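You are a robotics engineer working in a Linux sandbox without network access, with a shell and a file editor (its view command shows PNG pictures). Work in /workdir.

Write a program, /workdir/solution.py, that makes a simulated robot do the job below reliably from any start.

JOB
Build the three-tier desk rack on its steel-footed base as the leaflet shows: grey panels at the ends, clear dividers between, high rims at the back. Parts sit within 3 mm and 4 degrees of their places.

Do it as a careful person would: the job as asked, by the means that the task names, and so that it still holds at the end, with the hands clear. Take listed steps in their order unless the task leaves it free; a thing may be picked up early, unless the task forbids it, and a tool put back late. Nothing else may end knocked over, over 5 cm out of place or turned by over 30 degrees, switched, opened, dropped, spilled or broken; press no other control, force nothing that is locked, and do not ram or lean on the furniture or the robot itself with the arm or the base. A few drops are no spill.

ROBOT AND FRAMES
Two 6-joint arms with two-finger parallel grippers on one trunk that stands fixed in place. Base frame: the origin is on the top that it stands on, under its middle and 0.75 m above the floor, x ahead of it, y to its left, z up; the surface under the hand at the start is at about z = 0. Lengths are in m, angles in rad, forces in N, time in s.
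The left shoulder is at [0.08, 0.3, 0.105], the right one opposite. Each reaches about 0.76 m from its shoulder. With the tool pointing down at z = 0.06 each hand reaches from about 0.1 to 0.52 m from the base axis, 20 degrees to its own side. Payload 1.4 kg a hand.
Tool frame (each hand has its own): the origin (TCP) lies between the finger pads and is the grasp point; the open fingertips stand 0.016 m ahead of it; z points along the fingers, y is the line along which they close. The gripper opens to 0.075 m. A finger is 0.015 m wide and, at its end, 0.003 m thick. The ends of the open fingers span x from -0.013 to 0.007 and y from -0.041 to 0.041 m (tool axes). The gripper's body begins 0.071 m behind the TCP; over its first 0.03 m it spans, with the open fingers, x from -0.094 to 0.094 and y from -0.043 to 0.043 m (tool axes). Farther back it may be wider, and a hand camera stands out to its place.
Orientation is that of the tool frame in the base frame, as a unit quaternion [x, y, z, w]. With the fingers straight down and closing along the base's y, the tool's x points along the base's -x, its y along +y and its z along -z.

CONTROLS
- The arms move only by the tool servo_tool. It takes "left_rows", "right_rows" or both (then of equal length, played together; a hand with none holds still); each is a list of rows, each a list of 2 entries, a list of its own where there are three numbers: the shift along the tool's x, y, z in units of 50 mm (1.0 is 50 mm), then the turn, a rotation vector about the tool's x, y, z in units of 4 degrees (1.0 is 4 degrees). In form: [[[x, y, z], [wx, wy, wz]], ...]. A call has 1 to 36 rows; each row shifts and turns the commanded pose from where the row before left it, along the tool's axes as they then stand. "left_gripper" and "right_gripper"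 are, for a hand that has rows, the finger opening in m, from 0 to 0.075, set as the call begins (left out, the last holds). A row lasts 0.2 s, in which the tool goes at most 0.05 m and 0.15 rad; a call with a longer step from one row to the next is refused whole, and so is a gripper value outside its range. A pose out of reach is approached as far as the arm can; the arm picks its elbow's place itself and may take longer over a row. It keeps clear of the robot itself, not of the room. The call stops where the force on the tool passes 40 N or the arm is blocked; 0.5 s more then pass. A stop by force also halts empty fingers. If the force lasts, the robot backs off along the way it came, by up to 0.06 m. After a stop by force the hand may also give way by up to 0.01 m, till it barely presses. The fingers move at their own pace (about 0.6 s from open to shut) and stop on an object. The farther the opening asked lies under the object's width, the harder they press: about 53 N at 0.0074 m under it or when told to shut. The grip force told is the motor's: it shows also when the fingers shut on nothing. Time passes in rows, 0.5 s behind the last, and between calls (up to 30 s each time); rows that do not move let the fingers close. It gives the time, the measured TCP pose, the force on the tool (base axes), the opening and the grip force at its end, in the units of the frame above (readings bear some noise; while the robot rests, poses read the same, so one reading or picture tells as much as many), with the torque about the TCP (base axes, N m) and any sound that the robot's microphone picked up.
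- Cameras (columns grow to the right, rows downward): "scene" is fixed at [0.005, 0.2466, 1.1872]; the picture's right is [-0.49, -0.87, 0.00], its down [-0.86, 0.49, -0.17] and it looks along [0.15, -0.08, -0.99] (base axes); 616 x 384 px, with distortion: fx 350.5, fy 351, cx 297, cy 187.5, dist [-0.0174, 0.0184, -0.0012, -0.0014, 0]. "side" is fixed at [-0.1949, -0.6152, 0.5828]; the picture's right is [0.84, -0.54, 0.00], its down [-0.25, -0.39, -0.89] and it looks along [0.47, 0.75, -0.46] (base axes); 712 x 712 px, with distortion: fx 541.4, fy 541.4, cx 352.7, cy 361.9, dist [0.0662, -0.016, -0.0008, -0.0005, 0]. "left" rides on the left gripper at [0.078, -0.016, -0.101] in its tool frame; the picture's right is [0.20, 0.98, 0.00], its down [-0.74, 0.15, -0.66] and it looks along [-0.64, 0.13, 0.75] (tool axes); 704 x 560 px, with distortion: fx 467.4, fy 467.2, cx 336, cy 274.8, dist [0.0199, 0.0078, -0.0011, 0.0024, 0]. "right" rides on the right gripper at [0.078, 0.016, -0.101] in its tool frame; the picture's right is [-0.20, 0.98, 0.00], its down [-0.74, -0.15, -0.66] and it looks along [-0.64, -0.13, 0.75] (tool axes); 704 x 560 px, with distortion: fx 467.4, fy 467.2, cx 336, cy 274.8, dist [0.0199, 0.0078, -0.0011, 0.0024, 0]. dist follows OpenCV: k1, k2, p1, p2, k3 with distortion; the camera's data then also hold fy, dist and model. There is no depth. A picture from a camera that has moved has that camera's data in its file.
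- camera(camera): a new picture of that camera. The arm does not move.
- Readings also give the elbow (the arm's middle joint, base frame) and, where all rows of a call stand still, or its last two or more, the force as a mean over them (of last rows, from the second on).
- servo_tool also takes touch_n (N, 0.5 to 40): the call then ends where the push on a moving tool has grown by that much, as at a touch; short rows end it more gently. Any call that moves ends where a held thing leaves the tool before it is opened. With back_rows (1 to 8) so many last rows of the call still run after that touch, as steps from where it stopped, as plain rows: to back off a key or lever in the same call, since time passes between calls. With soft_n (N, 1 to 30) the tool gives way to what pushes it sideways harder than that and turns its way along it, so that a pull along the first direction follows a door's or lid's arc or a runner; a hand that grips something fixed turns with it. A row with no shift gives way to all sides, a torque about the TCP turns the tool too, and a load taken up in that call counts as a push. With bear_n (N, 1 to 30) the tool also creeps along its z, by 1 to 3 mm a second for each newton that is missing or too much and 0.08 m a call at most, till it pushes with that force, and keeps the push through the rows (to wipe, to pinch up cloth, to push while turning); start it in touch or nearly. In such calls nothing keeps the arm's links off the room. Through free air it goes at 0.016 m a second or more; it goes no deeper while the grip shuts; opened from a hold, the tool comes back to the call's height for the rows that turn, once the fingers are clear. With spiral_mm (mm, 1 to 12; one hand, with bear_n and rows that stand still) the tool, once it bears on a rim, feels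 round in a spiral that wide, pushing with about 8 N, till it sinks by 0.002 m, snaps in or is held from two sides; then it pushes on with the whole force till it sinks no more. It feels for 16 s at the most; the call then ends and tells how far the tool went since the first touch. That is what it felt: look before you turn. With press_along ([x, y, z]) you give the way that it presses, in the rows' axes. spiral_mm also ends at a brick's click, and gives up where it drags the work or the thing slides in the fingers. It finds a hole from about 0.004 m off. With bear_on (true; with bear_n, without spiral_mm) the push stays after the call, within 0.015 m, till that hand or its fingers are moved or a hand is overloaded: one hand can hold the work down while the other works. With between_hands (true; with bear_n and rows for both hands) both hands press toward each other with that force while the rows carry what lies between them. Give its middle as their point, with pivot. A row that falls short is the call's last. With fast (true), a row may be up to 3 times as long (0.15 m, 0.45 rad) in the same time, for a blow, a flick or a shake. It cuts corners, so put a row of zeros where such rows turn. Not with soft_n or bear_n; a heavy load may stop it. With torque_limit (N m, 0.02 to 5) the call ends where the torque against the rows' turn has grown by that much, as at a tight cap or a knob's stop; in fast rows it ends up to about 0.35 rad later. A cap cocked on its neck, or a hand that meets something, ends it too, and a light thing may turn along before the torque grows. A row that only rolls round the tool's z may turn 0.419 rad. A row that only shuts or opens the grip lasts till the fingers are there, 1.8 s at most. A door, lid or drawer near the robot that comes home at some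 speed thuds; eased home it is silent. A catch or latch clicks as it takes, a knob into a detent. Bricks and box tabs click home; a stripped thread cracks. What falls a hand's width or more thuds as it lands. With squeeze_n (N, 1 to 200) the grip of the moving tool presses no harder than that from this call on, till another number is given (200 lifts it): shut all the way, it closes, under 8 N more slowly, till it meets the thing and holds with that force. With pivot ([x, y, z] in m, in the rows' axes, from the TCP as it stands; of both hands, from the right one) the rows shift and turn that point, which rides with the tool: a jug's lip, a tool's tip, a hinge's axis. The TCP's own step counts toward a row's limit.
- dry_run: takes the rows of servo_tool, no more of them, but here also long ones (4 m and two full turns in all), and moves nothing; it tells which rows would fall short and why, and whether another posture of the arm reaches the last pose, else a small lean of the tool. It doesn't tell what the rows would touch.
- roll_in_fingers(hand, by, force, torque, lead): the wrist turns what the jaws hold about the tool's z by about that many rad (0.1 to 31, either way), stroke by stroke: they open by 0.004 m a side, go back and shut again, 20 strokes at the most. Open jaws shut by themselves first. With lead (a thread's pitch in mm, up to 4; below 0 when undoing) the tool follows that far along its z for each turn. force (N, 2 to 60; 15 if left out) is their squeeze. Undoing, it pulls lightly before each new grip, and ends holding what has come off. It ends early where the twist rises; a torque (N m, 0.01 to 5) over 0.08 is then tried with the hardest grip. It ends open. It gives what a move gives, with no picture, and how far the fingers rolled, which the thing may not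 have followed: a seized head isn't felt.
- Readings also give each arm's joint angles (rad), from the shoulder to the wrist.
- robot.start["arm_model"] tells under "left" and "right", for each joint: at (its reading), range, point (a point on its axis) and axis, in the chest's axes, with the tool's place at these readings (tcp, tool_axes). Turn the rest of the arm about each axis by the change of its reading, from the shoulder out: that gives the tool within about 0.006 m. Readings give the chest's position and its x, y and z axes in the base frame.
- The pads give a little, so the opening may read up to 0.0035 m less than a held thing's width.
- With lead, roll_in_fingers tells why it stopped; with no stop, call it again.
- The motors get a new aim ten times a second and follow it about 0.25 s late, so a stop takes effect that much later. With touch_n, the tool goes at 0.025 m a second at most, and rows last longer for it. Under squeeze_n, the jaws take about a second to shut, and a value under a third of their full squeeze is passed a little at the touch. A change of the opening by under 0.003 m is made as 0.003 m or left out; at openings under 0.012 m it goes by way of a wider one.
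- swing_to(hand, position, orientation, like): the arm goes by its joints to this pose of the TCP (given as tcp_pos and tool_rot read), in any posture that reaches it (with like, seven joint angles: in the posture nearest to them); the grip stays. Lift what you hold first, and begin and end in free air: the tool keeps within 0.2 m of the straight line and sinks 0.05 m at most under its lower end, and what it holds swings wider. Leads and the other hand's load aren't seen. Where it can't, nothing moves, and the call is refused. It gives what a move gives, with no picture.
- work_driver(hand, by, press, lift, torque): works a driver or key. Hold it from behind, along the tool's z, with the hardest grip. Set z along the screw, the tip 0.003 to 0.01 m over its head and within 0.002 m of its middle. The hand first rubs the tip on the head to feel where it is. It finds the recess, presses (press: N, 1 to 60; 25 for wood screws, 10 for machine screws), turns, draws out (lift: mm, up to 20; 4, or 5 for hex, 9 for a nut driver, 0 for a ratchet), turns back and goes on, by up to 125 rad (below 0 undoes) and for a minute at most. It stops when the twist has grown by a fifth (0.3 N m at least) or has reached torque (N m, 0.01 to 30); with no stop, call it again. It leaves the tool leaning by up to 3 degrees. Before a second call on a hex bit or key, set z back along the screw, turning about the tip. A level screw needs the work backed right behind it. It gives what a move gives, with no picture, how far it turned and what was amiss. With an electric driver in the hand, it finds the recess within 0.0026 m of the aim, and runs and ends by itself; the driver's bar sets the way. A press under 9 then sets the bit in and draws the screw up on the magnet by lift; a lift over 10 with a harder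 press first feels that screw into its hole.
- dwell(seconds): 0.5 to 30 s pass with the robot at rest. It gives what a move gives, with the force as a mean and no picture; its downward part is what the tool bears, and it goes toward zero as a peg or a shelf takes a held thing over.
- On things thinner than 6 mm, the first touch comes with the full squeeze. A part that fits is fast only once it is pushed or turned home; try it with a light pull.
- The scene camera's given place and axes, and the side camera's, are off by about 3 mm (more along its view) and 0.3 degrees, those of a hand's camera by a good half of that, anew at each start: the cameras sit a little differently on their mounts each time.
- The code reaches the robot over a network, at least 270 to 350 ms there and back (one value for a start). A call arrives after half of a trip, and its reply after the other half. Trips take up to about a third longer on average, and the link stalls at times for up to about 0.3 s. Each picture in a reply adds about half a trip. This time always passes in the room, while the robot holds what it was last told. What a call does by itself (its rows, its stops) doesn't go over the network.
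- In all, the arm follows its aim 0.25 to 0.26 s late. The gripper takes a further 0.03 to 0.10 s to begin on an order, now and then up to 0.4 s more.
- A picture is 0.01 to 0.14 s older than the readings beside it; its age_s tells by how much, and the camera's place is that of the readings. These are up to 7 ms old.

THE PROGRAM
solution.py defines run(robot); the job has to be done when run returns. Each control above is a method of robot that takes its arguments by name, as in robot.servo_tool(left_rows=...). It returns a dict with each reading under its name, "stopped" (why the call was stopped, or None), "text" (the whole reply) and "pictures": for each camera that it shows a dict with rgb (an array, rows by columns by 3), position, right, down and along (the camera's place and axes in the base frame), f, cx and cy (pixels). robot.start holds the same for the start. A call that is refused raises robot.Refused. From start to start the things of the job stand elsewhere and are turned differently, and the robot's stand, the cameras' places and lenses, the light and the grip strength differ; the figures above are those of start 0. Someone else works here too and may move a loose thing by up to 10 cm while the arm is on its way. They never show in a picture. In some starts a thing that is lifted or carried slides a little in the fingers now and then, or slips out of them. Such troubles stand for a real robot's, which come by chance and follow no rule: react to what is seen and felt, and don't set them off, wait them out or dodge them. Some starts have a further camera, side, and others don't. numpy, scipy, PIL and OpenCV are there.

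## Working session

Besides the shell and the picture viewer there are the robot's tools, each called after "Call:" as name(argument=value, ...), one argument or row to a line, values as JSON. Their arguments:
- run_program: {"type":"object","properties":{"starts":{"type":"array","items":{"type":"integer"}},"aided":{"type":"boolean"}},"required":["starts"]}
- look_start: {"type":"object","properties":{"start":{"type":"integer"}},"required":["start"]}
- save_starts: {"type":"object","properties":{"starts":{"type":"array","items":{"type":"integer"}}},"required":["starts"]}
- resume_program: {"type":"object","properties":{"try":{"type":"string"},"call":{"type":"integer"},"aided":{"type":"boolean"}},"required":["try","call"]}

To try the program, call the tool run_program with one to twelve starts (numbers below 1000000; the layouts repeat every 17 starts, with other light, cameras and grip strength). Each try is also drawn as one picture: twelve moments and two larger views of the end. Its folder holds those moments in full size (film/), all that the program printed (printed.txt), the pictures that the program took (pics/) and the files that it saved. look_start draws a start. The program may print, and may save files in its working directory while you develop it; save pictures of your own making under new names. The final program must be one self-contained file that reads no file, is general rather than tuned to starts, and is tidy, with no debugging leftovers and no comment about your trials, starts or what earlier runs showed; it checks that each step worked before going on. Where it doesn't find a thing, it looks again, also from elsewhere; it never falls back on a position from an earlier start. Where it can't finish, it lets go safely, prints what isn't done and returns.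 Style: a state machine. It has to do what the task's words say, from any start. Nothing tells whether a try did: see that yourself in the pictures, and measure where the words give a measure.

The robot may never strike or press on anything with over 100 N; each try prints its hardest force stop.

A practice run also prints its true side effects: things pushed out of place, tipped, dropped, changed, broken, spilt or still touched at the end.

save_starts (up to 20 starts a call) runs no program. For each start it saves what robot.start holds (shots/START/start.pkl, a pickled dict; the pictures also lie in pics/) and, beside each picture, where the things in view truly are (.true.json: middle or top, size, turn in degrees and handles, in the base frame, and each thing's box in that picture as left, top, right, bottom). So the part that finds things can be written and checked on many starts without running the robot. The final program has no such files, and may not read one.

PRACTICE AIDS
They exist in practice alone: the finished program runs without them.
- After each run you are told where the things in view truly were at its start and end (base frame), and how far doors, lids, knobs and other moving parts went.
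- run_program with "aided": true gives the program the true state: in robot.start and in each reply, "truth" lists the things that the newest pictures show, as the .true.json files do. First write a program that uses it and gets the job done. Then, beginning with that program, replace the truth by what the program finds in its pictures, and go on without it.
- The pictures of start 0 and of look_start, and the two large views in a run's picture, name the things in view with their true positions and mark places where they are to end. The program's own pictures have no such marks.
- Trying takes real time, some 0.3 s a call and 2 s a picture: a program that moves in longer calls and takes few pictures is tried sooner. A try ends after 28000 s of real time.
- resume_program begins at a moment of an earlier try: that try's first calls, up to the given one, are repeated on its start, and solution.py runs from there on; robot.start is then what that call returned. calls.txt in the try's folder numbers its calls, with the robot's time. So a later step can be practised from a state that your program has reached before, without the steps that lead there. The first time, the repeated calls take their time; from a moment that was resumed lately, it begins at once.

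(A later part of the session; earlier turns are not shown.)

```bash
cd /workdir; cat src/e_arm.py src/f_route.py
```

```text
# ---------------------------------------------------------------- moving one arm

WIDE_OPEN = 0.075
STIFFNESS = np.array([80, 80, 80, 20, 10, 10])
PLAY = np.array([5.5, 3, 3, 4.5, 9, 7.5]) / 1000
JITTER = np.array([1, 1.5, 1.5, 2, 2, 2]) / 1000
BACKLASH = np.array([0.28, 0, 0, 0, 0.1, 0.05]) * DEG
LINK_MASSES = [(1, 1.2, (0, 0, 0.13)), (2, 1.0, (-0.04, 0, 0.12)), (3, 0.45, (0.02, 0, -0.04)),
               (4, 0.4, (0, 0, -0.02)), (6, 0.6, (-0.035, 0, -0.085))]
WEIGHTS = {PANEL: (0.06, (0, 0, 0)), SHELF: (0.2, (0, 0.005, 0.02)), BASE: (0.65, (0, 0, 0))}
OFFSET_SIGMA = np.array([2, 2, 3, 3, 3, 3]) * DEG
SAG_SIGMA = np.array([0.01, 0.1, 0.2, 1, 1, 1]) * DEG
SLACK_SIGMA = np.array([0.2, 0.2, 0.2, 0.3, 0.3, 0.3]) * DEG
TYPICAL_JOINTS = np.array([(pan, *rest, 0, 0) for pan in (-0.7, 0.7)
                           for rest in ((0.1, 2, 1.1), (0.9, 1.2, 1))])
JOINT_COST = np.array([1.5, 1.5, 1.2, 0.8, 0.8, 0.6])
JOINT_SETS = np.array(list(itertools.product((0.0, 1.0), repeat=6)))


def weight_torques(root, joints, masses):
    poses, torque = link_poses(root, joints), np.zeros(6)
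    for link, mass, centre in masses:
        point = carry(poses[link], [centre])[0]
        for j in range(min(link + 1, 6)):
            moment = np.cross(point - poses[j][:3, 3], -9.8 * mass * Z)
            torque[j] += moment @ poses[j][:3, :3] @ AXES[j]
    return torque


class Friction:
    """Learns how far each joint's aim has to lead: a bias, and a share of the usual play."""

    def __init__(self):
        self.state = np.tile([0.0, 1.0], (6, 1))
        self.covariance = np.tile(np.diag([0.003, 0.3]) ** 2, (6, 1, 1))

    def lead(self, play):
        return self.state[:, 0] + self.state[:, 1] * play

    def forget(self, drift):
        self.covariance[:, 0, 0] += drift ** 2
        self.covariance[:, 1, 1] += 0.04 ** 2

    def learn(self, play, lead, known):
        rates = np.c_[np.ones(6), play] * known[:, None]
        spread = np.einsum("jab,jb->ja", self.covariance, rates)
        gain = spread / ((spread * rates).sum(1) + JITTER ** 2)[:, None]
        self.state += gain * np.clip(lead - self.lead(play), -0.01, 0.01)[:, None]
        self.state = np.clip(self.state, [-0.04, 0.3], [0.04, 2.5])
        self.covariance -= gain[:, :, None] * spread[:, None]


class Arm:
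    """One arm. Its true joint angles are the read ones plus an offset, a sag under weight, a
    backlash and a slack that changes as it moves; the read ones trail the aim by some play."""

    def __init__(self, world, side):
        self.world, self.side, self.nominal, start = world, side, ROOTS[side], world.robot.start
        self.foot = Thing(world, "foot", None, self.nominal, sigmas(6, 1))
        self.slot, self.errors = world.enlist(self, 24), np.r_[np.zeros(12), BACKLASH, np.zeros(6)]
        world.reset(self.slot, np.r_[OFFSET_SIGMA, SAG_SIGMA, 0.45 * BACKLASH, SLACK_SIGMA])
        self.friction, self.load, self.shunned = Friction(), None, np.full((1, 6), 9.0)
        self.way, self.flank = np.zeros((2, 6))
        for self.read in TYPICAL_JOINTS:
            world.narrow((adjoint(frame(-self.where()[:3, 3])) @ self.sensitivity())[:3], 0.025)
        tool = frame(start[f"{side}_tcp_pos"],
                     Rotation.from_quat(start[f"{side}_tool_rot"]).as_rotvec())
        self.lens = Picture(side, start["pictures"][side])
        self.mount = inv(tool) @ self.lens.given_pose
        self.read = solve_joints(self.nominal, tool)
        self.width, self.opening = start[f"{side}_width"], WIDE_OPEN
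        self.aim, self.adrift = self.read.copy(), True

    @property
    def other(self):
        return next(arm for arm in self.world.arms.values() if arm is not self)

    def payload(self):
        if self.load is None:
            return []
        mass, centre = WEIGHTS[self.load.shape]
        return [(6, mass, carry(self.load.pose, [centre])[0])]

    def torques(self, joints):
        return weight_torques(self.nominal, joints, LINK_MASSES + self.payload())

    def droop(self, joints):
        return weight_torques(self.nominal, joints, self.payload()) / STIFFNESS

    def play(self, joints):
        return PLAY + 0.18 * abs(self.torques(joints)) / STIFFNESS

    def error_terms(self, joints, flank):
        return np.c_[np.eye(6), np.diag(self.torques(joints)), np.diag(flank), np.eye(6)]

    def joints(self):
        return self.read + self.error_terms(self.read, self.flank) @ self.errors

    def tool(self, joints):
        return tool_pose(self.foot.pose, joints)

    def solve(self, tool):
        return solve_joints(self.foot.pose, tool)

    def as_read(self, joints):
        return joints - (self.joints() - self.read)

    def leeway(self, joints):
        """How far true joint angles are from the nearest limit."""
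        read = self.as_read(joints)
        return np.minimum(read - USEFUL_LOW, HIGH - read).min(-1)

    def shun(self, joints):
        """Notes a posture that has given trouble."""
        self.shunned = np.r_[self.shunned, [joints]]

    def from_shunned(self, joints):
        return norm((joints[..., None, :] - self.shunned) * JOINT_COST, axis=-1).min(-1)

    def where(self):
        return self.tool(self.joints())

    def sensitivity(self):
        rates = self.foot.sensitivity()
        rates[:, self.slot] = (joint_twists(self.foot.pose, self.joints())
                               @ self.error_terms(self.read, self.flank))
        return rates

    def nudge(self, change):
        self.errors += change
        self.errors[12:18] = np.maximum(self.errors[12:18], 0)

    def balls(self, joints, opening=None, as_read=False):
        """Balls that stand for the arm: where it truly is, or where the robot takes it to be."""
        hand = hand_balls(self.mount, self.width if opening is None else opening)
        poses = (link_poses(self.nominal, self.as_read(joints)) if as_read else
                 link_poses(self.foot.pose, joints))
        return np.concatenate([place_balls(*pair) for pair in zip(poses, LINK_BALLS + [hand])], -2)

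    def moved_to(self, read):
        """Takes a new reading; the farther the arm went, the less is known of its slack."""
        step = read - self.read
        kept = np.exp(-np.minimum(abs(step), 0.02) * 10 - norm(step) * 2)
        slack, covariance = slice(self.slot.stop - 6, self.slot.stop), self.world.covariance
        covariance[slack, :] *= kept[:, None]
        covariance[:, slack] *= kept
        covariance[slack, slack] += np.diag((1 - kept ** 2) * SLACK_SIGMA ** 2)
        self.errors[-6:] *= kept
        self.flank = np.clip(self.flank - step / np.maximum(self.errors[12:18], 0.001), -1, 1)
        self.read = read

    def take(self, reply, passed=()):
        angles = np.array(reply[f"{self.side}_joint angles"])[[0, 1, 3, 4, 5, 6]]
        self.width = reply[f"{self.side}_width"]
        stopped = reply["stopped"] or "out of reach" in reply["text"]
        for read in () if stopped else passed:
            self.moved_to(read)
        self.moved_to((angles - [0, 0, 0, 0, np.pi / 2, 0]) * READ_SIGN[self.side])
        if stopped:
            self.aim, self.way, self.adrift = self.read.copy(), np.zeros(6), True
        if self.load and not self.pinches():
            raise Trouble(f"the {self.load.name} has left the fingers")
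        if stopped:
            self.shun(self.joints())
            raise Trouble(f"the {self.side} arm stopped: {reply['stopped'] or 'out of reach'}")

    def pinches(self):
        return 0.003 < self.width < 0.009

    def anchor(self):
        """Makes the robot's commanded pose known again."""
        pose = tool_pose(self.nominal, self.aim)
        try:
            reply = self.world.robot.swing_to(
                hand=self.side, position=pose[:3, 3].tolist(),
                orientation=Rotation.from_matrix(pose[:3, :3]).as_quat().tolist())
        except self.world.robot.Refused:
            return
        self.adrift = False
        self.take(reply)

    def send(self, aims, rest=1, passed=()):
        """Plays joint aims as rows of the tool, and some still rows after them."""
        rows, last = [], tool_pose(self.nominal, self.aim)
        if self.adrift:
            self.anchor()
        for aim in aims:
            aim = np.clip(aim, LOW + 0.012, HIGH - 0.012)
            step = twist(inv(last) @ tool_pose(self.nominal, aim))
            count = int(max(norm(step[:3]) / 0.045, norm(step[3:]) / 0.14)) + 1
            for pose in tool_pose(self.nominal, np.linspace(self.aim, aim, count + 1)[1:]):
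                step, last = twist(inv(last) @ pose), pose
                rows.append([(step[:3] / 0.05).tolist(), (step[3:] / (4 * DEG)).tolist()])
            self.aim = aim
        rows += [[[0, 0, 0], [0, 0, 0]]] * rest
        for i in range(0, len(rows), 36):
            reply = self.world.robot.servo_tool(**{f"{self.side}_rows": rows[i:i + 36],
                                                   f"{self.side}_gripper": self.opening})
            self.take(reply, passed if i + 36 >= len(rows) else ())

    def follow(self, path, rest=1, free=True):
        """Moves through true joint angles, taking up the play wherever a joint turns back.
        `free` tells that nothing is touched, so that the friction can be learnt."""
        aims, reads, before, last, flank = [], [], self.read, self.joints(), self.flank
        lead, driven, offset = self.aim - before + self.droop(last), np.zeros(6, bool), last - before
        for joints in path:
            moves = abs(joints - last) > 0.0008
            self.way = np.where(moves, np.sign(joints - last), self.way)
            last, flank = np.where(moves, joints, last), np.where(moves, -self.way, flank)
            lead = np.where(moves, self.friction.lead(self.way * self.play(joints)), lead)
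            reads.append(last - self.error_terms(last - offset, flank) @ self.errors)
            aims.append(reads[-1] + lead - self.droop(joints))
            driven |= moves
        self.send(aims, rest, reads[:-3] if norm(reads[-1] - before) > 0.1 else ())
        self.friction.forget(0.0004 + 0.003 * min(norm(self.read - before), 1))
        if free:
            stuck = abs(self.read - before) < 0.0005
            lead = self.aim - self.read + self.droop(last) + 0.0015 * self.way * stuck
            self.friction.learn(self.way * self.play(last), lead, driven)

    def relax(self):
        """Stops pushing and bearing."""
        self.way = np.zeros(6)
        self.send([self.read + self.friction.lead(0) - self.droop(self.read)])

    def line(self, goal, step):
        """Joint angles along the straight way from where the tool is to a pose."""
        start = self.where()
        change = twist(inv(start) @ goal)
        count = int(max(norm(change[:3]), 0.25 * norm(change[3:])) / step) + 1
        shares = np.r_[np.arange(1, count), count - 0.25, count] / count
        path = self.solve(start @ untwist(np.outer(shares, change)))
        if not self.leeway(path).min() > -0.1:
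            raise Trouble(f"the {self.side} arm cannot reach")
        return path

    def thrifty(self, goal, pivot, tolerance):
        """Joint angles that come near a pose most surely: each joint that has to move, and more
        so one that has to turn back, adds an error of its own. The tolerance is that of a
        pivot in the tool's frame."""
        now, wanted = self.joints(), self.solve(goal)
        rates = adjoint(inv(goal @ pivot)) @ joint_twists(self.foot.pose, wanted)
        rates = np.r_[rates / tolerance[:, None], np.eye(6) / 0.04]
        steps = np.linalg.pinv(rates * JOINT_SETS[:, None]) @ rates @ (wanted - now) * JOINT_SETS
        jitter = JOINT_SETS * (JITTER + (steps * self.way <= 0) * (0.5 * JITTER + 0.25 * BACKLASH))
        cost = (norm((wanted - now - steps) @ rates.T, axis=1) ** 2
                + jitter ** 2 @ (rates ** 2).sum(0))
        return now + steps[cost.argmin()]

    def glide(self, goal, pivot, tolerance, step=0.01, rest=1, free=True):
        """Goes straight to a pose, with as few joints as will do."""
        now, end = self.joints(), self.thrifty(goal, pivot, tolerance)
        if abs(end - now).max() > 0.0008:
            self.follow(np.where(end == now, now, self.line(self.tool(end), step)), rest, free)

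    def settle(self, goal, pivot, tolerance, tries=3):
        """Glides to a pose, and corrects till the readings agree."""
        for _ in range(tries):
            self.glide(goal, pivot, tolerance)
            if (abs(twist(inv(goal @ pivot) @ self.where() @ pivot)) < tolerance).all():
                break

    def set_fingers(self, opening, rows=3):
        self.opening = opening
        self.send([], rows)


# ---------------------------------------------------------------- keeping clear

MARGIN = 0.025
HOVER = {PANEL: 0.046, SHELF: 0.032, BASE: 0.032}
TRAY_BALLS = np.vstack([balls((-0.14, y, z), (0.14, y, z), 0.013, 14) for y, z in
                        ((-0.041, 0.013), (0, 0.013), (0.041, 0.013), (0.041, 0.037))])
LOAD_BALLS = {
    PANEL: np.vstack([balls((0, -0.042, z), (0, 0.042, z), 0.005, 7) for z in (-0.045, 0, 0.045)]
                     + [balls((0, y, -0.03), (0, y, 0.03), 0.005, 5) for y in (-0.042, 0.042)]),
    SHELF: TRAY_BALLS,
    BASE: TRAY_BALLS * [1.03, 1.1, 1.2, 1] - [0, 0, 0.01, 0],
}
FOOT_PLATES = np.array([[(0.02, y - 0.105, 0), (0.1, y + 0.105, 0.008)] for y in (-0.3, 0.3)])
FOOT_GUARDS = FOOT_PLATES + [(0, -0.005, 0), (0, 0.005, 0.062)]
LOOKOUT = np.array([0, -0.6, 1.65, 1.35, -0.2, 1.7])
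MIRROR = {"left": np.ones(6), "right": np.array([-1, 1, 1, 1, -1, -1])}


def ball_gaps(first, second):
    """Least gap between two sets of balls."""
    first, gap = np.float32(first), np.inf
    for ball in np.moveaxis(np.float32(second), -2, 0)[..., None, :]:
        apart = first[..., :3] - ball[..., :3]
        apart = np.sqrt(np.einsum("...i,...i", apart, apart)) - first[..., 3] - ball[..., 3]
        gap = np.minimum(gap, apart.min(-1))
    return gap


def box_gaps(spheres, solids):
    """Least gap between each set of balls and solids, given as (boxes, pose)."""
    gap = np.ones(spheres.shape[:-2])
    centres, radii = np.float32(spheres[..., :3]), np.float32(spheres[..., 3])
    for boxes, pose in solids:
        local = carry(np.float32(inv(pose)), centres)
        for low, high in np.float32(boxes):
            out = np.maximum(np.maximum(low - local, local - high), 0)
            gap = np.minimum(gap, (np.sqrt(np.einsum("...i,...i", out, out)) - radii).min(-1))
    return gap


def heights(spheres):
    """Least gap between each set of balls and the table."""
    return (spheres[..., 2] - spheres[..., 3]).min(-1)


def table_points(world):
    """Points that surely lie over the table: the arms' feet and the corners of the things."""
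    corners = [carry(thing.where(), thing.corners()) for thing in world.things]
    return np.vstack(corners + [FOOT_PLATES.reshape(-1, 3) * [1, 0.85, 1]])[:, :2]


def surroundings(world, without=()):
    """Solids to keep clear of: the things, the arms' feet, and walls round the work area."""
    across = table_points(world)[:, 1]
    walls = np.array([[(0.7, -2, -1), (2, 2, 2)], [(-2, max(0.66, across.max() + 0.15), -1), (2, 2, 2)],
                      [(-2, -2, -1), (2, min(-0.66, across.min() - 0.15), 2)]])
    return [(np.r_[walls, FOOT_PLATES], np.eye(4))] + [
        (thing.shape.boxes + 0.008 * (thing.shape is LEAFLET) * np.array([[-1], [1]]), thing.where())
        for thing in world.things if thing not in without]


def own_gaps(spheres):
    """Least gap from an arm's hand to its upper arm, and from the arm to the robot's pole."""
    return np.minimum(ball_gaps(spheres[..., BALLS_TO_WRIST:, :], spheres[..., :BALLS_TO_ELBOW, :]),
                      ball_gaps(spheres[..., BALLS_TO_ELBOW - 1:, :], POLE_BALLS))


def room_by_readings(arm, joints, opening):
    """The robot keeps clear of itself by its own readings: the gap as it sees it."""
    spheres = arm.balls(joints, opening, as_read=True)
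    feet = box_gaps(spheres[..., BALLS_TO_WRIST:, :], [(FOOT_GUARDS, np.eye(4))])
    return np.minimum(own_gaps(spheres), feet) - 0.004


def clearance(arm, joints, solids, opening, load=None, others=None):
    """Least gap from an arm and its load, (shape, pose in the hand), to anything else."""
    spheres = arm.balls(joints, opening)
    if load:
        held = place_balls(arm.tool(joints) @ load[1], LOAD_BALLS[load[0]])
        spheres = np.concatenate([spheres, held], -2)
    free = spheres[..., BALLS_TO_SHOULDER:, :]
    gaps = [box_gaps(free, solids), heights(free), own_gaps(spheres),
            room_by_readings(arm, joints, opening)]
    return np.min(gaps if others is None else gaps + [ball_gaps(free, others)], 0)


def coarse_balls(arm, joints):
    spheres = arm.balls(joints)
    held = [place_balls(arm.tool(joints) @ arm.load.pose, LOAD_BALLS[arm.load.shape][::2])
            ] if arm.load else []
    return np.vstack([spheres[:BALLS_TO_HAND], spheres[BALLS_TO_HAND::2]] + held) + [0, 0, 0, 0.012]


def present_clearance(arm):
    """A function that gives an arm's clearance among things as they stand now."""
    solids, others = surroundings(arm.world, [arm.load]), coarse_balls(arm.other, arm.other.joints())
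    load, opening = arm.load and (arm.load.shape, arm.load.pose), max(arm.width, arm.opening)
    return lambda joints: np.minimum(clearance(arm, joints, solids, opening, load, others),
                                     0.1 * arm.from_shunned(joints))


def stopovers(arm, start, goal, rise, tilt, count=400):
    """Random joint angles near the way between two postures, up to so much higher."""
    rng = arm.world.rng
    share = np.clip(rng.uniform(-0.5, 1.5, (count, 1)), 0, 1)
    joints = start + (goal - start) * share
    if tilt > 0.5:
        joints += rng.normal(0, tilt / 2, (count, 6)) * rng.random((count, 1))
    tools = arm.tool(joints)
    size = rng.random((count, 1)) ** 2 * (0.3 + rise * 3)
    turn = size * rng.normal(0, [tilt, tilt, 1], (count, 3))
    shift = size * rng.normal(0, [0.16, 0.16, 0], (count, 3)) + rise * rng.random((count, 1)) * Z
    moved = frame(turn=turn) @ tools
    moved[:, :3, 3] = tools[:, :3, 3] + shift
    return arm.solve(moved)


def route(arm, start, goal, gaps, low=False):
    """Corners of a clear way through joint space, from a roadmap that is checked as needed."""
    ends = np.array([start, goal])
    end_gaps, end_points = gaps(ends), arm.tool(ends)[:, :3, 3]

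    def clear(joints, margin):
        away = norm(arm.tool(joints)[:, None, :3, 3] - end_points, axis=-1)
        return gaps(joints) > np.minimum(margin, (end_gaps - 0.003 + 0.15 * away).min(1))

    def passable(i, j):
        count = int(norm((nodes[i] - nodes[j]) * JOINT_COST) / 0.04) + 3
        return clear(np.linspace(nodes[i], nodes[j], count), margin).all()

    stages = [(0.12, 0.4, MARGIN), (0.2, 0.8, MARGIN), (0.2, 0.8, 0.6 * MARGIN)]
    for rise, tilt, margin in [(0.01, 0, 0.012), (0.06, 0.1, 0.015)] * low + stages:
        nodes = ends
        if passable(0, 1):
            return ends
        nodes = stopovers(arm, start, goal, rise, tilt)
        nodes = nodes[arm.leeway(nodes) > 0.04]
        nodes = np.vstack([ends, nodes[clear(nodes, margin + 0.002)][:130]])
        cost = norm((nodes[:, None] - nodes) * JOINT_COST, axis=-1) ** 1.3 + 0.15
        cost[0, 1] = cost[1, 0] = 0
        checked = set()
        for _ in range(120):
            total, before = dijkstra(cost, indices=0, return_predecessors=True)
            if np.isinf(total[1]):
                break
            chain = [1]
            while chain[0] != 0:
                chain.insert(0, before[chain[0]])
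            for i, j in zip(chain, chain[1:]):
                if (i, j) not in checked and not passable(i, j):
                    cost[i, j] = cost[j, i] = 0
                    break
                checked.add((i, j))
            else:
                i = 0
                while i < len(chain) - 2:
                    if passable(chain[i], chain[i + 2]):
                        del chain[i + 1]
                    else:
                        i += 1
                return nodes[chain]
    return None


def lookout(arm, pan):
    """A raised posture; the pan counts outward."""
    return (LOOKOUT + [pan, 0, 0, 0, 0, 0]) * MIRROR[arm.side]


def go(arm, goal):
    """Moves an arm to true joint angles if there is a clear way, and tells whether there was."""
    low = arm.load is not None and arm.load.shape is BASE
    corners, path = route(arm, arm.joints(), goal, present_clearance(arm), low), []
    if corners is None:
        return False
    for a, b in zip(corners, corners[1:]):
        count = int(abs((b - a) * JOINT_COST).max() / (0.08 if arm.load else 0.14)) + 2
        share = np.arange(1, count + 1)[:, None] / count
        path += list(a + (b - a) * (share - 0.13 * np.sin(2 * np.pi * share)))
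    if norm(goal - arm.joints()) > 0.005:
        arm.follow(path, rest=2)
    return True


def go_lookout(arm, pan):
    goal = lookout(arm, pan)
    return present_clearance(arm)(goal[None])[0] > MARGIN and go(arm, goal)


def retire(arm):
    """Raises an arm well clear of the things."""
    return any(go_lookout(arm, pan) for pan in (0.3, 0.9, -0.2))


def make_room(arm, goal):
    """Raises the other arm aside, clear of where an arm is and where it is going."""
    taken = np.vstack([coarse_balls(arm, joints) for joints in np.linspace(arm.joints(), goal, 5)])

    def room(pan):
        return min(ball_gaps(coarse_balls(arm.other, lookout(arm.other, pan)), taken), 0.06)

    pans = sorted((0.3, 0.7, 1.1, 1.5, -0.2), key=room, reverse=True)
    return arm.other.load is None and any(go_lookout(arm.other, pan) for pan in pans)


def travel(arm, goal):
    """Moves an arm to true joint angles; the other arm yields if it has to."""
    gap = ball_gaps(coarse_balls(arm, goal), coarse_balls(arm.other, arm.other.joints()))
    if not (gap > 0.04 and go(arm, goal) or make_room(arm, goal) and go(arm, goal)):
        arm.shun(goal)
        raise Trouble(f"no clear way for the {arm.side} arm")


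def hover(arm, tool, shape):
    """Joint angles over a pose of the tool, as high as the arm gets with ease."""
    joints = arm.solve(lift(tool, np.linspace(0.07, HOVER[shape], 5)))
    leeway, gaps = arm.leeway(joints), present_clearance(arm)(joints)
    if not leeway.max() > -0.1:
        raise Trouble(f"the {arm.side} arm cannot reach")
    return joints[(np.minimum(leeway, 0.15) + 5 * np.minimum(gaps, 0.02)).argmax()]


def rise(arm, shape):
    """Lifts the tool straight up, as far as it goes with ease."""
    ways = np.arange(0.07, 0.005, -0.006)
    joints = arm.solve(lift(arm.where(), ways))
    leeway = np.minimum(arm.leeway(joints), 20 * room_by_readings(arm, joints, arm.opening))
    merit = np.minimum(leeway, np.where(ways < HOVER[shape], -0.06, 0.15))
    arm.follow(arm.line(lift(arm.where(), ways[merit.argmax()]), 0.006), free=False)


# ---------------------------------------------------------------- where to look from

def blur_of(world, picture, eye, thing):
    """How far off a thing's corners might still be after a picture from that pose."""
    outline = Outline(picture, *world.staging(eye, [thing]))
    jacobian = outline.jacobian()
    covariance = inv(jacobian.T * outline.weight @ jacobian / 4 + np.diag(sigmas(4, 3) ** -2.0))
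    rates = [adjoint(frame(-corner))[:3] for corner in thing.corners()]
    return np.sqrt(np.mean([np.trace(rate @ covariance @ rate.T) for rate in rates]))


def viewpoint(arm, things, afresh, nearest, count=12000):
    """Joint angles from which an arm's camera, at least so far off, measures the things best;
    and their cost. `afresh` asks for another place than the present one."""
    world, rng = arm.world, arm.world.rng
    points = np.vstack([carry(thing.where(), thing.corners()) for thing in things])
    aside = frame(turn=np.c_[rng.uniform(0.1, 0.35, count), rng.uniform(-0.2, 0.2, count),
                             np.zeros(count)])
    eyes = (frame(points.mean(0)) @ about(Z, rng.uniform(-np.pi, np.pi, count))
            @ about(X, -rng.uniform(95, 175, count) * DEG) @ about(Z, rng.normal(np.pi, 0.9, count))
            @ frame(-np.outer(rng.uniform(nearest, 0.65, count), Z)) @ inv(aside))
    joints = arm.solve(eyes @ inv(arm.mount))
    lens, now = arm.lens, arm.joints()
    world.cover(lens, world.cameras[arm.side].where(), alone=True)
    good = np.flatnonzero(arm.leeway(joints) > 0.1)
    seen = carry(inv(eyes[good]), points)
    inside = (lens.lookup(lens.robot_depth, lens.project(seen)) > 0.15).mean(1)
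    effort = norm((joints[good] - now) * JOINT_COST, axis=1)
    order = np.argsort(seen[..., 2].mean(1) - inside + 0.04 * effort + afresh * (effort < 0.8))
    choices, gaps = now[None][afresh:], present_clearance(arm)
    for batch in np.array_split(joints[good[order]], 8):
        if len(choices) < 40 and len(batch):
            choices = np.r_[choices, batch[gaps(batch) > MARGIN + 0.01]]
    best = None, np.inf
    for choice in np.r_[choices[:8], choices[8::4][:14]]:
        eye = arm.tool(choice) @ arm.mount
        world.cover(lens, eye)
        cost = np.mean([blur_of(world, lens, eye, thing) for thing in things])
        cost *= 0.8 if (choice == now).all() else 1 + 0.06 * norm((choice - now) * JOINT_COST)
        best = min(best, (choice, cost), key=lambda item: item[1])
    return best
```

```bash
cd /workdir; cat src/g_plan.py; cat dev/dbg.py dev/dbg2.py
```

```text
# ---------------------------------------------------------------- choosing grips and places

def pinches(point, turn, leans, back=0.0):
    """Grips on an upright plate, from either side, with the fingers leaning in its plane."""
    return np.array([frame(point, (turn + flip) * Z) @ frame(-back * np.sin(lean * DEG) * X, -lean * DEG * Y)
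                     @ DOWN for lean in leans for flip in (0, np.pi)])


def lean_of(grips):
    return np.arccos(-grips[..., 2, 2])


PANEL_GRIPS = pinches((0, 0, 0.026), np.pi / 2, range(-20, 61, 10), 0.034)
RIM_GRIPS = pinches((0, 0.049, 0.0465), 0, (-20, -10, 0, 10, 20, 30, 36, 42))
END_GRIPS = np.concatenate([pinches((x, 0, 0.046), np.pi / 2, (0, 20, 40)) for x in (-0.1478, 0.1478)])
GRIPS = {PANEL: PANEL_GRIPS, SHELF: np.r_[RIM_GRIPS, END_GRIPS], BASE: RIM_GRIPS[:12]}
HANDICAPS = {shape: 0.03 * lean_of(grips) + np.minimum(2 * abs(grips[:, 0, 3]), 0.12)
             for shape, grips in GRIPS.items()}
RACK_OUTLINE = np.array([[(-0.15, -0.052, -0.3), (0.15, 0.052, 0.05)],
                         [(-0.128, -0.046, 0), (0.128, 0.046, 0.11)]])
HALF_TURN = about(Z, np.pi)
OPENING = 0.028
AMPLE, ENOUGH = 0.3, 0.14


class Move:
    """One arm takes a thing by a grip and sets it at a place on a support (None: the table)."""

    def __init__(self, thing, arm, grip, place, support, quality):
        self.thing, self.arm, self.grip = thing, arm, grip
        self.place, self.support, self.quality = place, support, quality
        self.origin, self.troubled = (thing.pose, thing.parent), False

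    def undone(self):
        return Move(self.thing, self.arm, self.grip, *self.origin, self.quality)

    def target(self):
        return self.support.where() @ self.place if self.support else self.place

    def misses(self):
        """How far the thing's corners are from their places, along its axes."""
        corners = self.thing.corners()
        return carry(inv(self.target()) @ self.thing.where(), corners) - corners

    def made(self):
        miss = twist(inv(self.target()) @ self.thing.where())
        return (norm(miss[:3]) < 0.003 and norm(miss[3:]) < 4 * DEG
                and self.misses()[:, 2].max() < 0.004)


def ease(arm, shape, poses, solids=None, trays=None):
    """For each pose of a part and each grip: the leeway of the joints at it and over it, and
    with solids also the room for the arm, as a number on the same scale. `trays` are the
    poses of racks that are yet to be built under the part."""
    tools = poses[..., None, :, :] @ GRIPS[shape]
    joints, above = arm.solve(tools), arm.solve(lift(tools, HOVER[shape]))
    quality = np.minimum(np.minimum(arm.leeway(joints), arm.leeway(above)), AMPLE)
    if shape is SHELF:
        quality[..., len(RIM_GRIPS):] -= 9 * (poses[..., 2, 3:] > 0.05)
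    near = quality > 0
    if solids is not None and near.any():
        gaps = np.minimum(clearance(arm, joints[near], solids, OPENING),
                          room_by_readings(arm, above[near], OPENING))
        if trays is not None:
            frames = np.broadcast_to(inv(trays)[..., None, :, :], tools.shape)[near]
            links = arm.balls(joints[near])[:, :BALLS_TO_HAND]
            links[..., :3] = carry(frames, links[..., :3])
            gaps = np.minimum(gaps, box_gaps(links, [(RACK_OUTLINE, np.eye(4))]) - 0.008)
        quality[near] = np.minimum(quality[near], 35 * (gaps - 0.001))
        quality -= 0.25 * np.exp(-(np.minimum(*arm.from_shunned(np.array([joints, above]))) / 0.3) ** 2)
    return np.maximum(quality, -1) - HANDICAPS[shape]


def eases(world, shape, *arguments):
    """The same for both arms, along the last but one axis."""
    quality = np.stack([ease(arm, shape, *arguments) for arm in world.arms.values()], -2)
    if shape is PANEL:
        quality = np.maximum(quality[..., ::2], quality[..., 1::2]).repeat(2, -1)
    return quality


def best(quality):
    return quality.max((-1, -2))


def pick_eases(world, thing):
    return eases(world, thing.shape, thing.where(), surroundings(world, [thing]))


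def move_for(world, thing, quality, place, support=None):
    """The move with the best of the arms and grips."""
    side, index = np.unravel_index(quality.argmax(), quality.shape)
    move = Move(thing, world.arms[SIDES[side]], GRIPS[thing.shape][index], place, support,
                quality.max())
    if thing.shape is PANEL:
        solids, flips = surroundings(world, [thing]), [np.eye(4), HALF_TURN]
        pair = slice(index // 2 * 2, index // 2 * 2 + 2)
        at_pick, at_place = ease(move.arm, PANEL, np.array([thing.where(), move.target()]), solids)[:, pair]
        move.grip = PANEL_GRIPS[pair][at_pick.argmax()]
        move.place = place @ flips[at_pick.argmax() ^ at_place.argmax()]
    return move


def free_places(world, thing, count, gone=(), around=None):
    """Random poses for a tray on the table, clear of everything else; and their gaps."""
    rng, points = world.rng, table_points(world)
    if around is None:
        spots = np.c_[rng.uniform(points.min(0), points.max(0), (10 * count, 2)),
                      rng.uniform(-np.pi, np.pi, 10 * count)]
    else:
        spots = np.c_[around[:, :2, 3], heading(around)][rng.integers(len(around), size=3 * count)]
        spots += rng.normal(0, [0.012, 0.012, 0.1], spots.shape)
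    height = np.full(len(spots), -thing.corners()[0, 2])
    poses = frame(np.c_[spots[:, :2], height], np.outer(spots[:, 2], Z)) if count else np.zeros((0, 4, 4))
    hull = ConvexHull(points).equations
    outside = carry(poses, thing.corners()[::2])[..., :2] @ hull[:, :2].T + hull[:, 2]
    poses = poses[outside.max((1, 2)) < 0.01]
    spheres = place_balls(poses, LOAD_BALLS[BASE][:42])
    trunks = np.vstack([POLE_BALLS[:1]] + [np.r_[root[:2, 3], 0.02, 0.05] for root in ROOTS.values()])
    gaps = np.minimum(box_gaps(spheres, surroundings(world, [thing, *gone])), ball_gaps(spheres, trunks))
    return poses[gaps > 0.016][:count], gaps[gaps > 0.016][:count]


def apart(first, second):
    """For two stacks of poses: whether trays there would leave room between them."""
    spine = balls((-0.11, 0, 0), (0.11, 0, 0), 0.082, 4)
    return ball_gaps(place_balls(first, spine)[:, None], place_balls(second, spine)) > 0


def toil(thing, poses):
    """A small cost for taking a tray far, or turning it far."""
    now = thing.where()
    return (0.25 * norm(poses[:, :2, 3] - now[:2, 3], axis=1)
            + 0.015 * abs(wrap(heading(poses) - heading(now))))


def matching(quality, greys, ends):
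    """Given quality[..., panel, seat]: the best worst case, and who goes where in it."""
    worst, pairs = np.full(quality.shape[:-2], AMPLE), []
    for kind in (True, False):
        panels, seats = np.flatnonzero(np.equal(greys, kind)), np.flatnonzero(np.equal(ends, kind))
        orders = np.array(list(itertools.permutations(panels, len(seats))), int)
        if len(seats):
            chosen = quality[..., orders, seats]
            merit = chosen.min(-1) + 0.01 * chosen.mean(-1)
            worst = np.minimum(worst, merit.max(-1))
            pairs += list(zip(np.moveaxis(orders[merit.argmax(-1)], -1, 0), seats))
    return worst, pairs


class Sites:
    """Rates poses for the base by how well the arms would reach all parts of the rack."""

    def __init__(self, world, base, shelves, panels):
        self.world, self.base, self.greys = world, base, [panel.grey for panel in panels]
        self.panel_picks = np.array([pick_eases(world, panel) for panel in panels])
        self.base_pick, self.solids = pick_eases(world, base), surroundings(world, [base])
        self.supply = {}
        for (i, shelf), tier in itertools.product(enumerate(shelves), (0, 1)):
            gone = [base] + shelves * tier
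            poses, _ = free_places(world, shelf, 600, gone)
            pick = pick_eases(world, shelf)
            there = eases(world, SHELF, poses, surroundings(world, gone + [shelf]))
            there = np.minimum(best(np.minimum(pick, there))[:, None, None], there)
            useful = np.unique(np.argsort(-there, 0)[:6])
            self.supply[i, tier] = pick, poses[useful], np.float32(there[useful])

    def rate(self, poses, solids):
        tiers = np.array([np.eye(4), NEXT_TIER, NEXT_TIER @ NEXT_TIER])
        seats = (tiers[:2, None] @ SEATS).reshape(6, 4, 4)
        trays = poses[:, None] @ tiers[:2]
        at_seats = eases(self.world, PANEL, poses[:, None] @ seats, solids, trays.repeat(3, 1))
        at_tiers = eases(self.world, SHELF, trays @ NEXT_TIER, solids, trays)
        panels, _ = matching(best(np.minimum(self.panel_picks[:, None], at_seats[:, None])),
                             self.greys, [True, False, True] * 2)
        merit = {}
        for (i, tier), (pick, places, there) in self.supply.items():
            staged = np.where(apart(poses, places)[..., None, None], there, -9).max(1)
            merit[i, tier] = np.maximum(best(np.minimum(pick, at_tiers[:, tier])),
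                                        best(np.minimum(staged, at_tiers[:, tier])) - 0.04)
        shelves = np.array([[merit[0, 0], merit[1, 1]], [merit[1, 0], merit[0, 1]]])
        steps = np.concatenate([shelves, np.array([[panels]] * 2)], 1)
        sight = np.max([norm(poses[:, :2, 3] - root[:2, 3], axis=1) for root in ROOTS.values()], 0)
        return (steps.min(1) + 0.8 * steps.mean(1)).max(0) - 0.4 * np.maximum(sight - 0.55, 0)

    def reach(self, poses, solids):
        return np.minimum(self.base_pick, eases(self.world, BASE, poses, solids))

    def rate_moved(self, poses, gaps, solids):
        return (self.rate(poses, solids) - toil(self.base, poses) - 2 * np.maximum(0.035 - gaps, 0)
                - 2 * np.maximum(0.15 - best(self.reach(poses, solids)), 0))

    def move(self, least_gain):
        """The move to a better site, or None if the base stands well enough."""
        poses, gaps = free_places(self.world, self.base, 5000)
        for solids, keep, count in ((None, 200, 0), (self.solids, 14, 200), (self.solids, 4, 100),
                                    (self.solids, 1, 0)):
            merits = np.concatenate([self.rate_moved(poses[i:i + 50], gaps[i:i + 50], solids)
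                                     for i in range(0, len(poses), 50)])
            order = np.argsort(-merits)
            cells = np.c_[poses[order, :2, 3] / 0.03, heading(poses[order]) / 0.25].round()
            leaders = order[np.sort(np.unique(cells, axis=0, return_index=True)[1])[:keep]]
            more, more_gaps = free_places(self.world, self.base, count, around=poses[leaders])
            poses, gaps = np.r_[poses[leaders], more], np.r_[gaps[leaders], more_gaps]
        if merits.max() < self.rate(self.base.where()[None], self.solids)[0] + least_gain:
            return None
        return move_for(self.world, self.base, self.reach(poses[0], self.solids), poses[0])


def next_panel(world, panels, tray, free_seats, more_tiers):
    """The move for one of a tray's free seats that leaves good moves for all later ones."""
    seats = np.array([SEATS[i] for i in free_seats] + list(NEXT_TIER @ SEATS) * more_tiers)
    ends = [i != 1 for i in free_seats] + [True, False, True] * more_tiers
    picks = np.array([pick_eases(world, panel) for panel in panels])
    quality = np.minimum(picks[:, None], eases(world, PANEL, tray.where() @ seats, surroundings(world)))
    _, pairs = matching(best(quality), [panel.grey for panel in panels], ends)
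    i, j = min((pair for pair in pairs if pair[1] < len(free_seats)),
               key=lambda pair: quality[pair].max())
    return move_for(world, panels[i], quality[i, j], seats[j], tray)


def next_shelf(world, shelves, tray):
    """The move that sets a shelf on the rack, or first somewhere better for taking it."""
    tiers = np.array([NEXT_TIER, NEXT_TIER @ NEXT_TIER])[:len(shelves)]
    at_tiers = eases(world, SHELF, tray.where() @ tiers, surroundings(world))
    picks = np.array([pick_eases(world, shelf) for shelf in shelves])
    direct = best(np.minimum(picks[:, None], at_tiers))
    good = min(ENOUGH, best(at_tiers[0]) - 0.03)
    merit = (direct[:, 0] > good) + direct[:, 0] + (direct[::-1, -1] > good) * (len(shelves) - 1)
    i = merit.argmax()
    if direct[i, 0] > good:
        return move_for(world, shelves[i], np.minimum(picks[i], at_tiers[0]), NEXT_TIER, tray)
    poses, gaps = free_places(world, shelves[i], 4000)
    for solids in (None, surroundings(world, [shelves[i]])):
        there = eases(world, SHELF, poses, solids)
        first, second = np.minimum(picks[i], there), np.minimum(there, at_tiers[0])
        merit = (np.minimum(best(first), best(second)) - 0.4 * toil(shelves[i], poses)
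                 - 3 * np.maximum(0.04 - gaps, 0))
        leaders = np.argsort(-merit)[:150]
        poses, gaps, first = poses[leaders], gaps[leaders], first[leaders]
    return move_for(world, shelves[i], first[0], poses[0])


# ======================== development only
import pickle, time, os, sys, builtins
np.set_printoptions(precision=4, suppress=True, linewidth=200)
_log = open("log.txt", "w") if os.path.basename(os.getcwd()) not in ("dev", "workdir") else None
_t0 = time.time()
def log(*a): builtins.print(*a, file=_log, flush=True)
def mmdeg(v): return "[%s | %s]" % (" ".join("%5.1f" % x for x in v[:3] * 1000), " ".join("%5.2f" % x for x in v[3:] / DEG))
class Spy:
    def __init__(s, robot): s.robot, s.start, s.Refused, s.n, s.rec, s.truth, s.time = robot, robot.start, robot.Refused, 0, [], robot.start.get("truth"), 0
    def __getattr__(s, name):
        def call(**k):
            s.n += 1
            r = getattr(s.robot, name)(**k); s.last = r
            if r.get("truth"): s.truth = r["truth"]
            s.time = r.get("time_s", s.time)
            s.rec.append((name, k, {a: b if a != "pictures" else {n: dict(d, rgb=int(d["rgb"].sum())) for n, d in b.items()} for a, b in r.items()}))
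            extra = [l for l in r["text"].split("\n") if name != "camera" and not l.startswith(("time_s", "left_", "right_", "chest", "head pan", "left joints", "right joints"))]
            if extra: log("   #%d %s |" % (s.n, name), *extra)
            return r
        return call
    def dump(s):
        if _log: pickle.dump((s.start, s.rec), open("rec.pkl", "wb"))
def draw(world, picture, tag):
    eye = world.cameras[picture.name].where()
    im = (np.clip(picture.rgb[:, :, ::-1] / 200., 0, 1) ** .6 * 255).astype(np.uint8)
    im[picture.robot_depth < 9] = im[picture.robot_depth < 9] * [1, .8, .8]
    for thing in world.things:
        o = Outline(picture, *world.staging(eye, [thing]))
        if len(o.points):
            for u, k in zip(o.pixels, o.search(1)[2]): cv2.circle(im, tuple(int(x) for x in u * 16), 9, (0, 255, 0) if k > .4 else (0, 0, 255), -1, cv2.LINE_AA, 4)
    if picture.name in SIDES: im = np.ascontiguousarray(im[::-1, ::-1])
    cv2.putText(im, "%d %s" % (world.robot.n, tag), (5, 18), 0, .6, (0, 255, 255), 2)
    os.makedirs("ov", exist_ok=True); cv2.imwrite("ov/%03d_%s.jpg" % (world.robot.n, picture.name), im, [1, 88])
_fit = World.fit
def fit_logged(self, picture, things, *a, **k):
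    t = time.time(); f = _fit(self, picture, things, *a, **k)
    if f.expected >= 8: log("   #%d fit %-5s %-10s x%d score %.2f sup %4.0f/%4.0f d %s need %.0f%s %.1fs" % (self.robot.n, picture.name, things[0].name, len(things), f.score, f.support, f.expected, mmdeg(twist(inv(f.guess) @ f.pose)), f.least_support, " wide" * bool(a), time.time() - t))
    return f
World.fit = fit_logged
_follow = Arm.follow
def follow_logged(self, path, *a, **k):
    _follow(self, path, *a, **k)
    T = self.tool(path[-1]); W = self.where(); e = twist(inv(T) @ W); e = np.r_[T[:3, :3] @ e[:3], T[:3, :3] @ e[3:]]
    r = self.world.robot.last
    log("   #%d t%.0f %s n%d at %s miss %s dq %s F %s w %.4f" % (self.world.robot.n, self.world.robot.time, self.side[0], len(path), W[:3, 3].round(4), mmdeg(e), ((self.joints() - path[-1]) * 1000).round().astype(int), r[self.side + "_contact_force"], self.width))
Arm.follow = follow_logged
_loosen = Thing.loosen
def loosen_logged(self, sigma, *a):
    if sys._getframe(1).f_code.co_name == "see": log("   ~~ wide fit taken for", self.name)
    _loosen(self, sigma, *a)
Thing.loosen = loosen_logged
def from_truth(world, truth):
    def pose(t, z): return frame([*t["centre"][:2], z], Z * t["yaw"] * DEG)
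    by = lambda n: [t for t in truth if n in t["name"]]
    s = sigmas([1, 1, .3], [.1, .1, .6])
    base = world.add("base", BASE, pose(by("base")[0], FOOT / 1000), sigmas([1, 1, 1], [.1, .1, .6]))
    shelves = [world.add("shelf%d" % i, SHELF, pose(t, 0), s) for i, t in enumerate(by("shelf"))]
    world.add("leaflet", LEAFLET, pose(by("leaflet")[0], 0), sigmas([3, 3, 2], [.5, .5, .6]))
    c = np.mean([t["centre"] for t in by("grey")], 0)
    holder = world.add("holder", HOLDER, frame([c[0], c[1], 0], -Z * np.pi / 2), s)
    panels = [world.add("panel%d" % i, PANEL, p, sigmas([.7, .7, .3], [.4, .8, .4]), holder) for i, p in enumerate(HOLDER_PLACES)]
    for i, p in enumerate(panels): p.grey = i not in (1, 4)
    return base, shelves, holder, panels
_route = route
def route(arm, start, goal, gaps, low=False):
    t = time.time(); r = _route(arm, start, goal, gaps, low)
    if r is None or len(r) > 2: log("   route %s corners %s gaps %s goal %s %.1fs" % (arm.side, None if r is None else len(r), (gaps(np.array([start, goal])) * 1000).round(), goal.round(2), time.time() - t))
    return r
_viewpoint = viewpoint
def viewpoint(arm, things, *a, **k):
    t = time.time(); j, c = _viewpoint(arm, things, *a, **k)
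    log("   viewpoint", arm.side, [x.name for x in things][:2], "cost %.2f" % (c * 1000), None if j is None else j.round(2), "%.1fs" % (time.time() - t)); return j, c
# hooks on the state machine
B = [None]
_study = Eyes.study
def study_logged(eyes, picture, wanted=(), loose=None, ignored=None):
    r = _study(eyes, picture, wanted, loose, ignored); self = B[0]
    draw(self.world, picture, self.now + " " + " ".join(t.name for t in wanted if t)); m = self.move
    if m and m.thing in wanted:
        if isinstance(m.thing.parent, Arm) or self.now == "check":
            log("   -> off", mmdeg(twist(inv(m.target()) @ m.thing.where())), "doubt", (self.world.doubt(m.thing, m.support) * 1000).round(1) if m.support else "", "in hand", mmdeg(twist(m.thing.pose @ m.grip)) if self.now != "check" else "", "true", true_off(self))
        else: log("   -> rel", mmdeg(twist(inv(m.thing.where() @ m.grip) @ m.arm.where())), "doubt", (self.world.doubt(m.thing, m.arm) * 1000).round(1), "true", true_off(self))
    return r
Eyes.study = study_logged
def true_of(self, thing):
    key = {PANEL: ("panel", "divider"), SHELF: ("shelf",), BASE: ("base",)}[thing.shape]; c = carry(thing.where(), [thing.corners().mean(0)])[0]
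    ts = [t for t in self.world.robot.truth or [] if any(k in t["name"] for k in key)]
    t = min(ts, key=lambda t: norm(t["centre"] - c), default=None)
    return t if t and norm(t["centre"] - c) < .04 else None
def true_off(self):
    m = self.move; a = true_of(self, m.thing)
    if not a: return None
    if not m.support or not (isinstance(m.thing.parent, Arm) or self.now == "check"): return a["centre"], a["yaw"], a["tilt"], "est", carry(m.thing.where(), [m.thing.corners().mean(0)])[0].round(3).tolist()
    b = true_of(self, m.support)
    if not b: return None
    S = frame(b["centre"], Z * b["yaw"] * DEG) @ frame(-m.support.corners().mean(0)) @ m.place
    return ((carry(inv(S), [a["centre"]])[0] - m.thing.corners().mean(0)) * 1000).round(1).tolist(), "yaw", round(float(wrap(a["yaw"] * DEG - heading(S)) / DEG), 1), "tilt", a["tilt"]
def logged_state(name):
    f = getattr(Builder, name)
    def g(self):
        B[0] = self; self.now = name; log("== %s  #%d t%.0f real %.0f" % (name, self.world.robot.n, self.world.robot.time, time.time() - _t0))
        try: r = f(self)
        except Trouble as e: log("!! TROUBLE", e); raise
        if name == "choose" and self.move and r == self.approach:
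            m = self.move; T = m.target()
            log("#### move %s by %s lean %.0f grip %s q %.2f to %s %.0f on %s" % (m.thing.name, m.arm.side, lean_of(m.grip) / DEG, m.grip[:3, 3].round(3), m.quality, T[:3, 3].round(3), heading(T) / DEG, m.support and m.support.name))
        return r
    g.__name__ = name; setattr(Builder, name, g)
for _n in "begin survey identify choose approach grasp carry set_down align seat release check finish recover give_up".split():
    if hasattr(Builder, _n): logged_state(_n)
_cand = Chart.candidates
def cand_logged(self, shape, others):
    r = _cand(self, shape, others); sc = self.scores[SHELF if shape is BASE else shape][0]
    log("   chart", {SHELF: "tray", BASE: "base", HOLDER: "holder", LEAFLET: "leaflet"}.get(shape), len(self.views[0.03]), "views", ["%.2f (%.2f %.2f %.0f)" % (sc[tuple(np.round((p[:2, 3] - GRID[0, 0]) / CELL).astype(int))], *p[:2, 3], heading(p) / DEG) for p in r[:4]])
    return r
Chart.candidates = cand_logged
_face = Eyes.face
def face_logged(self, thing, pictures):
    r = _face(self, thing, pictures); log("   face margin %.2f heading %.0f" % (r, heading(thing.pose) / DEG)); return r
Eyes.face = face_logged
_identify = Builder.identify
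def identify(self):
    r = _identify(self)
    log("   shades", [(t.name[:5], round(float(np.mean(v or 0)), 2), len(v)) for t, v in self.shades.items()])
    for t in self.trays + [self.holder, self.leaflet]: log("   found", t.name, t.where()[:3, 3].round(4), round(heading(t.where()) / DEG, 1))
    return None if SURVEY_ONLY else r
Builder.identify = identify
SURVEY_ONLY = False
def run(robot):
    import resource
    spy = Spy(robot)
    try: Builder(spy).work()
    finally: spy.dump(); log("real", time.time() - _t0, "rss", resource.getrusage(0).ru_maxrss // 1024)
MOST_ATTEMPTS = 8
```

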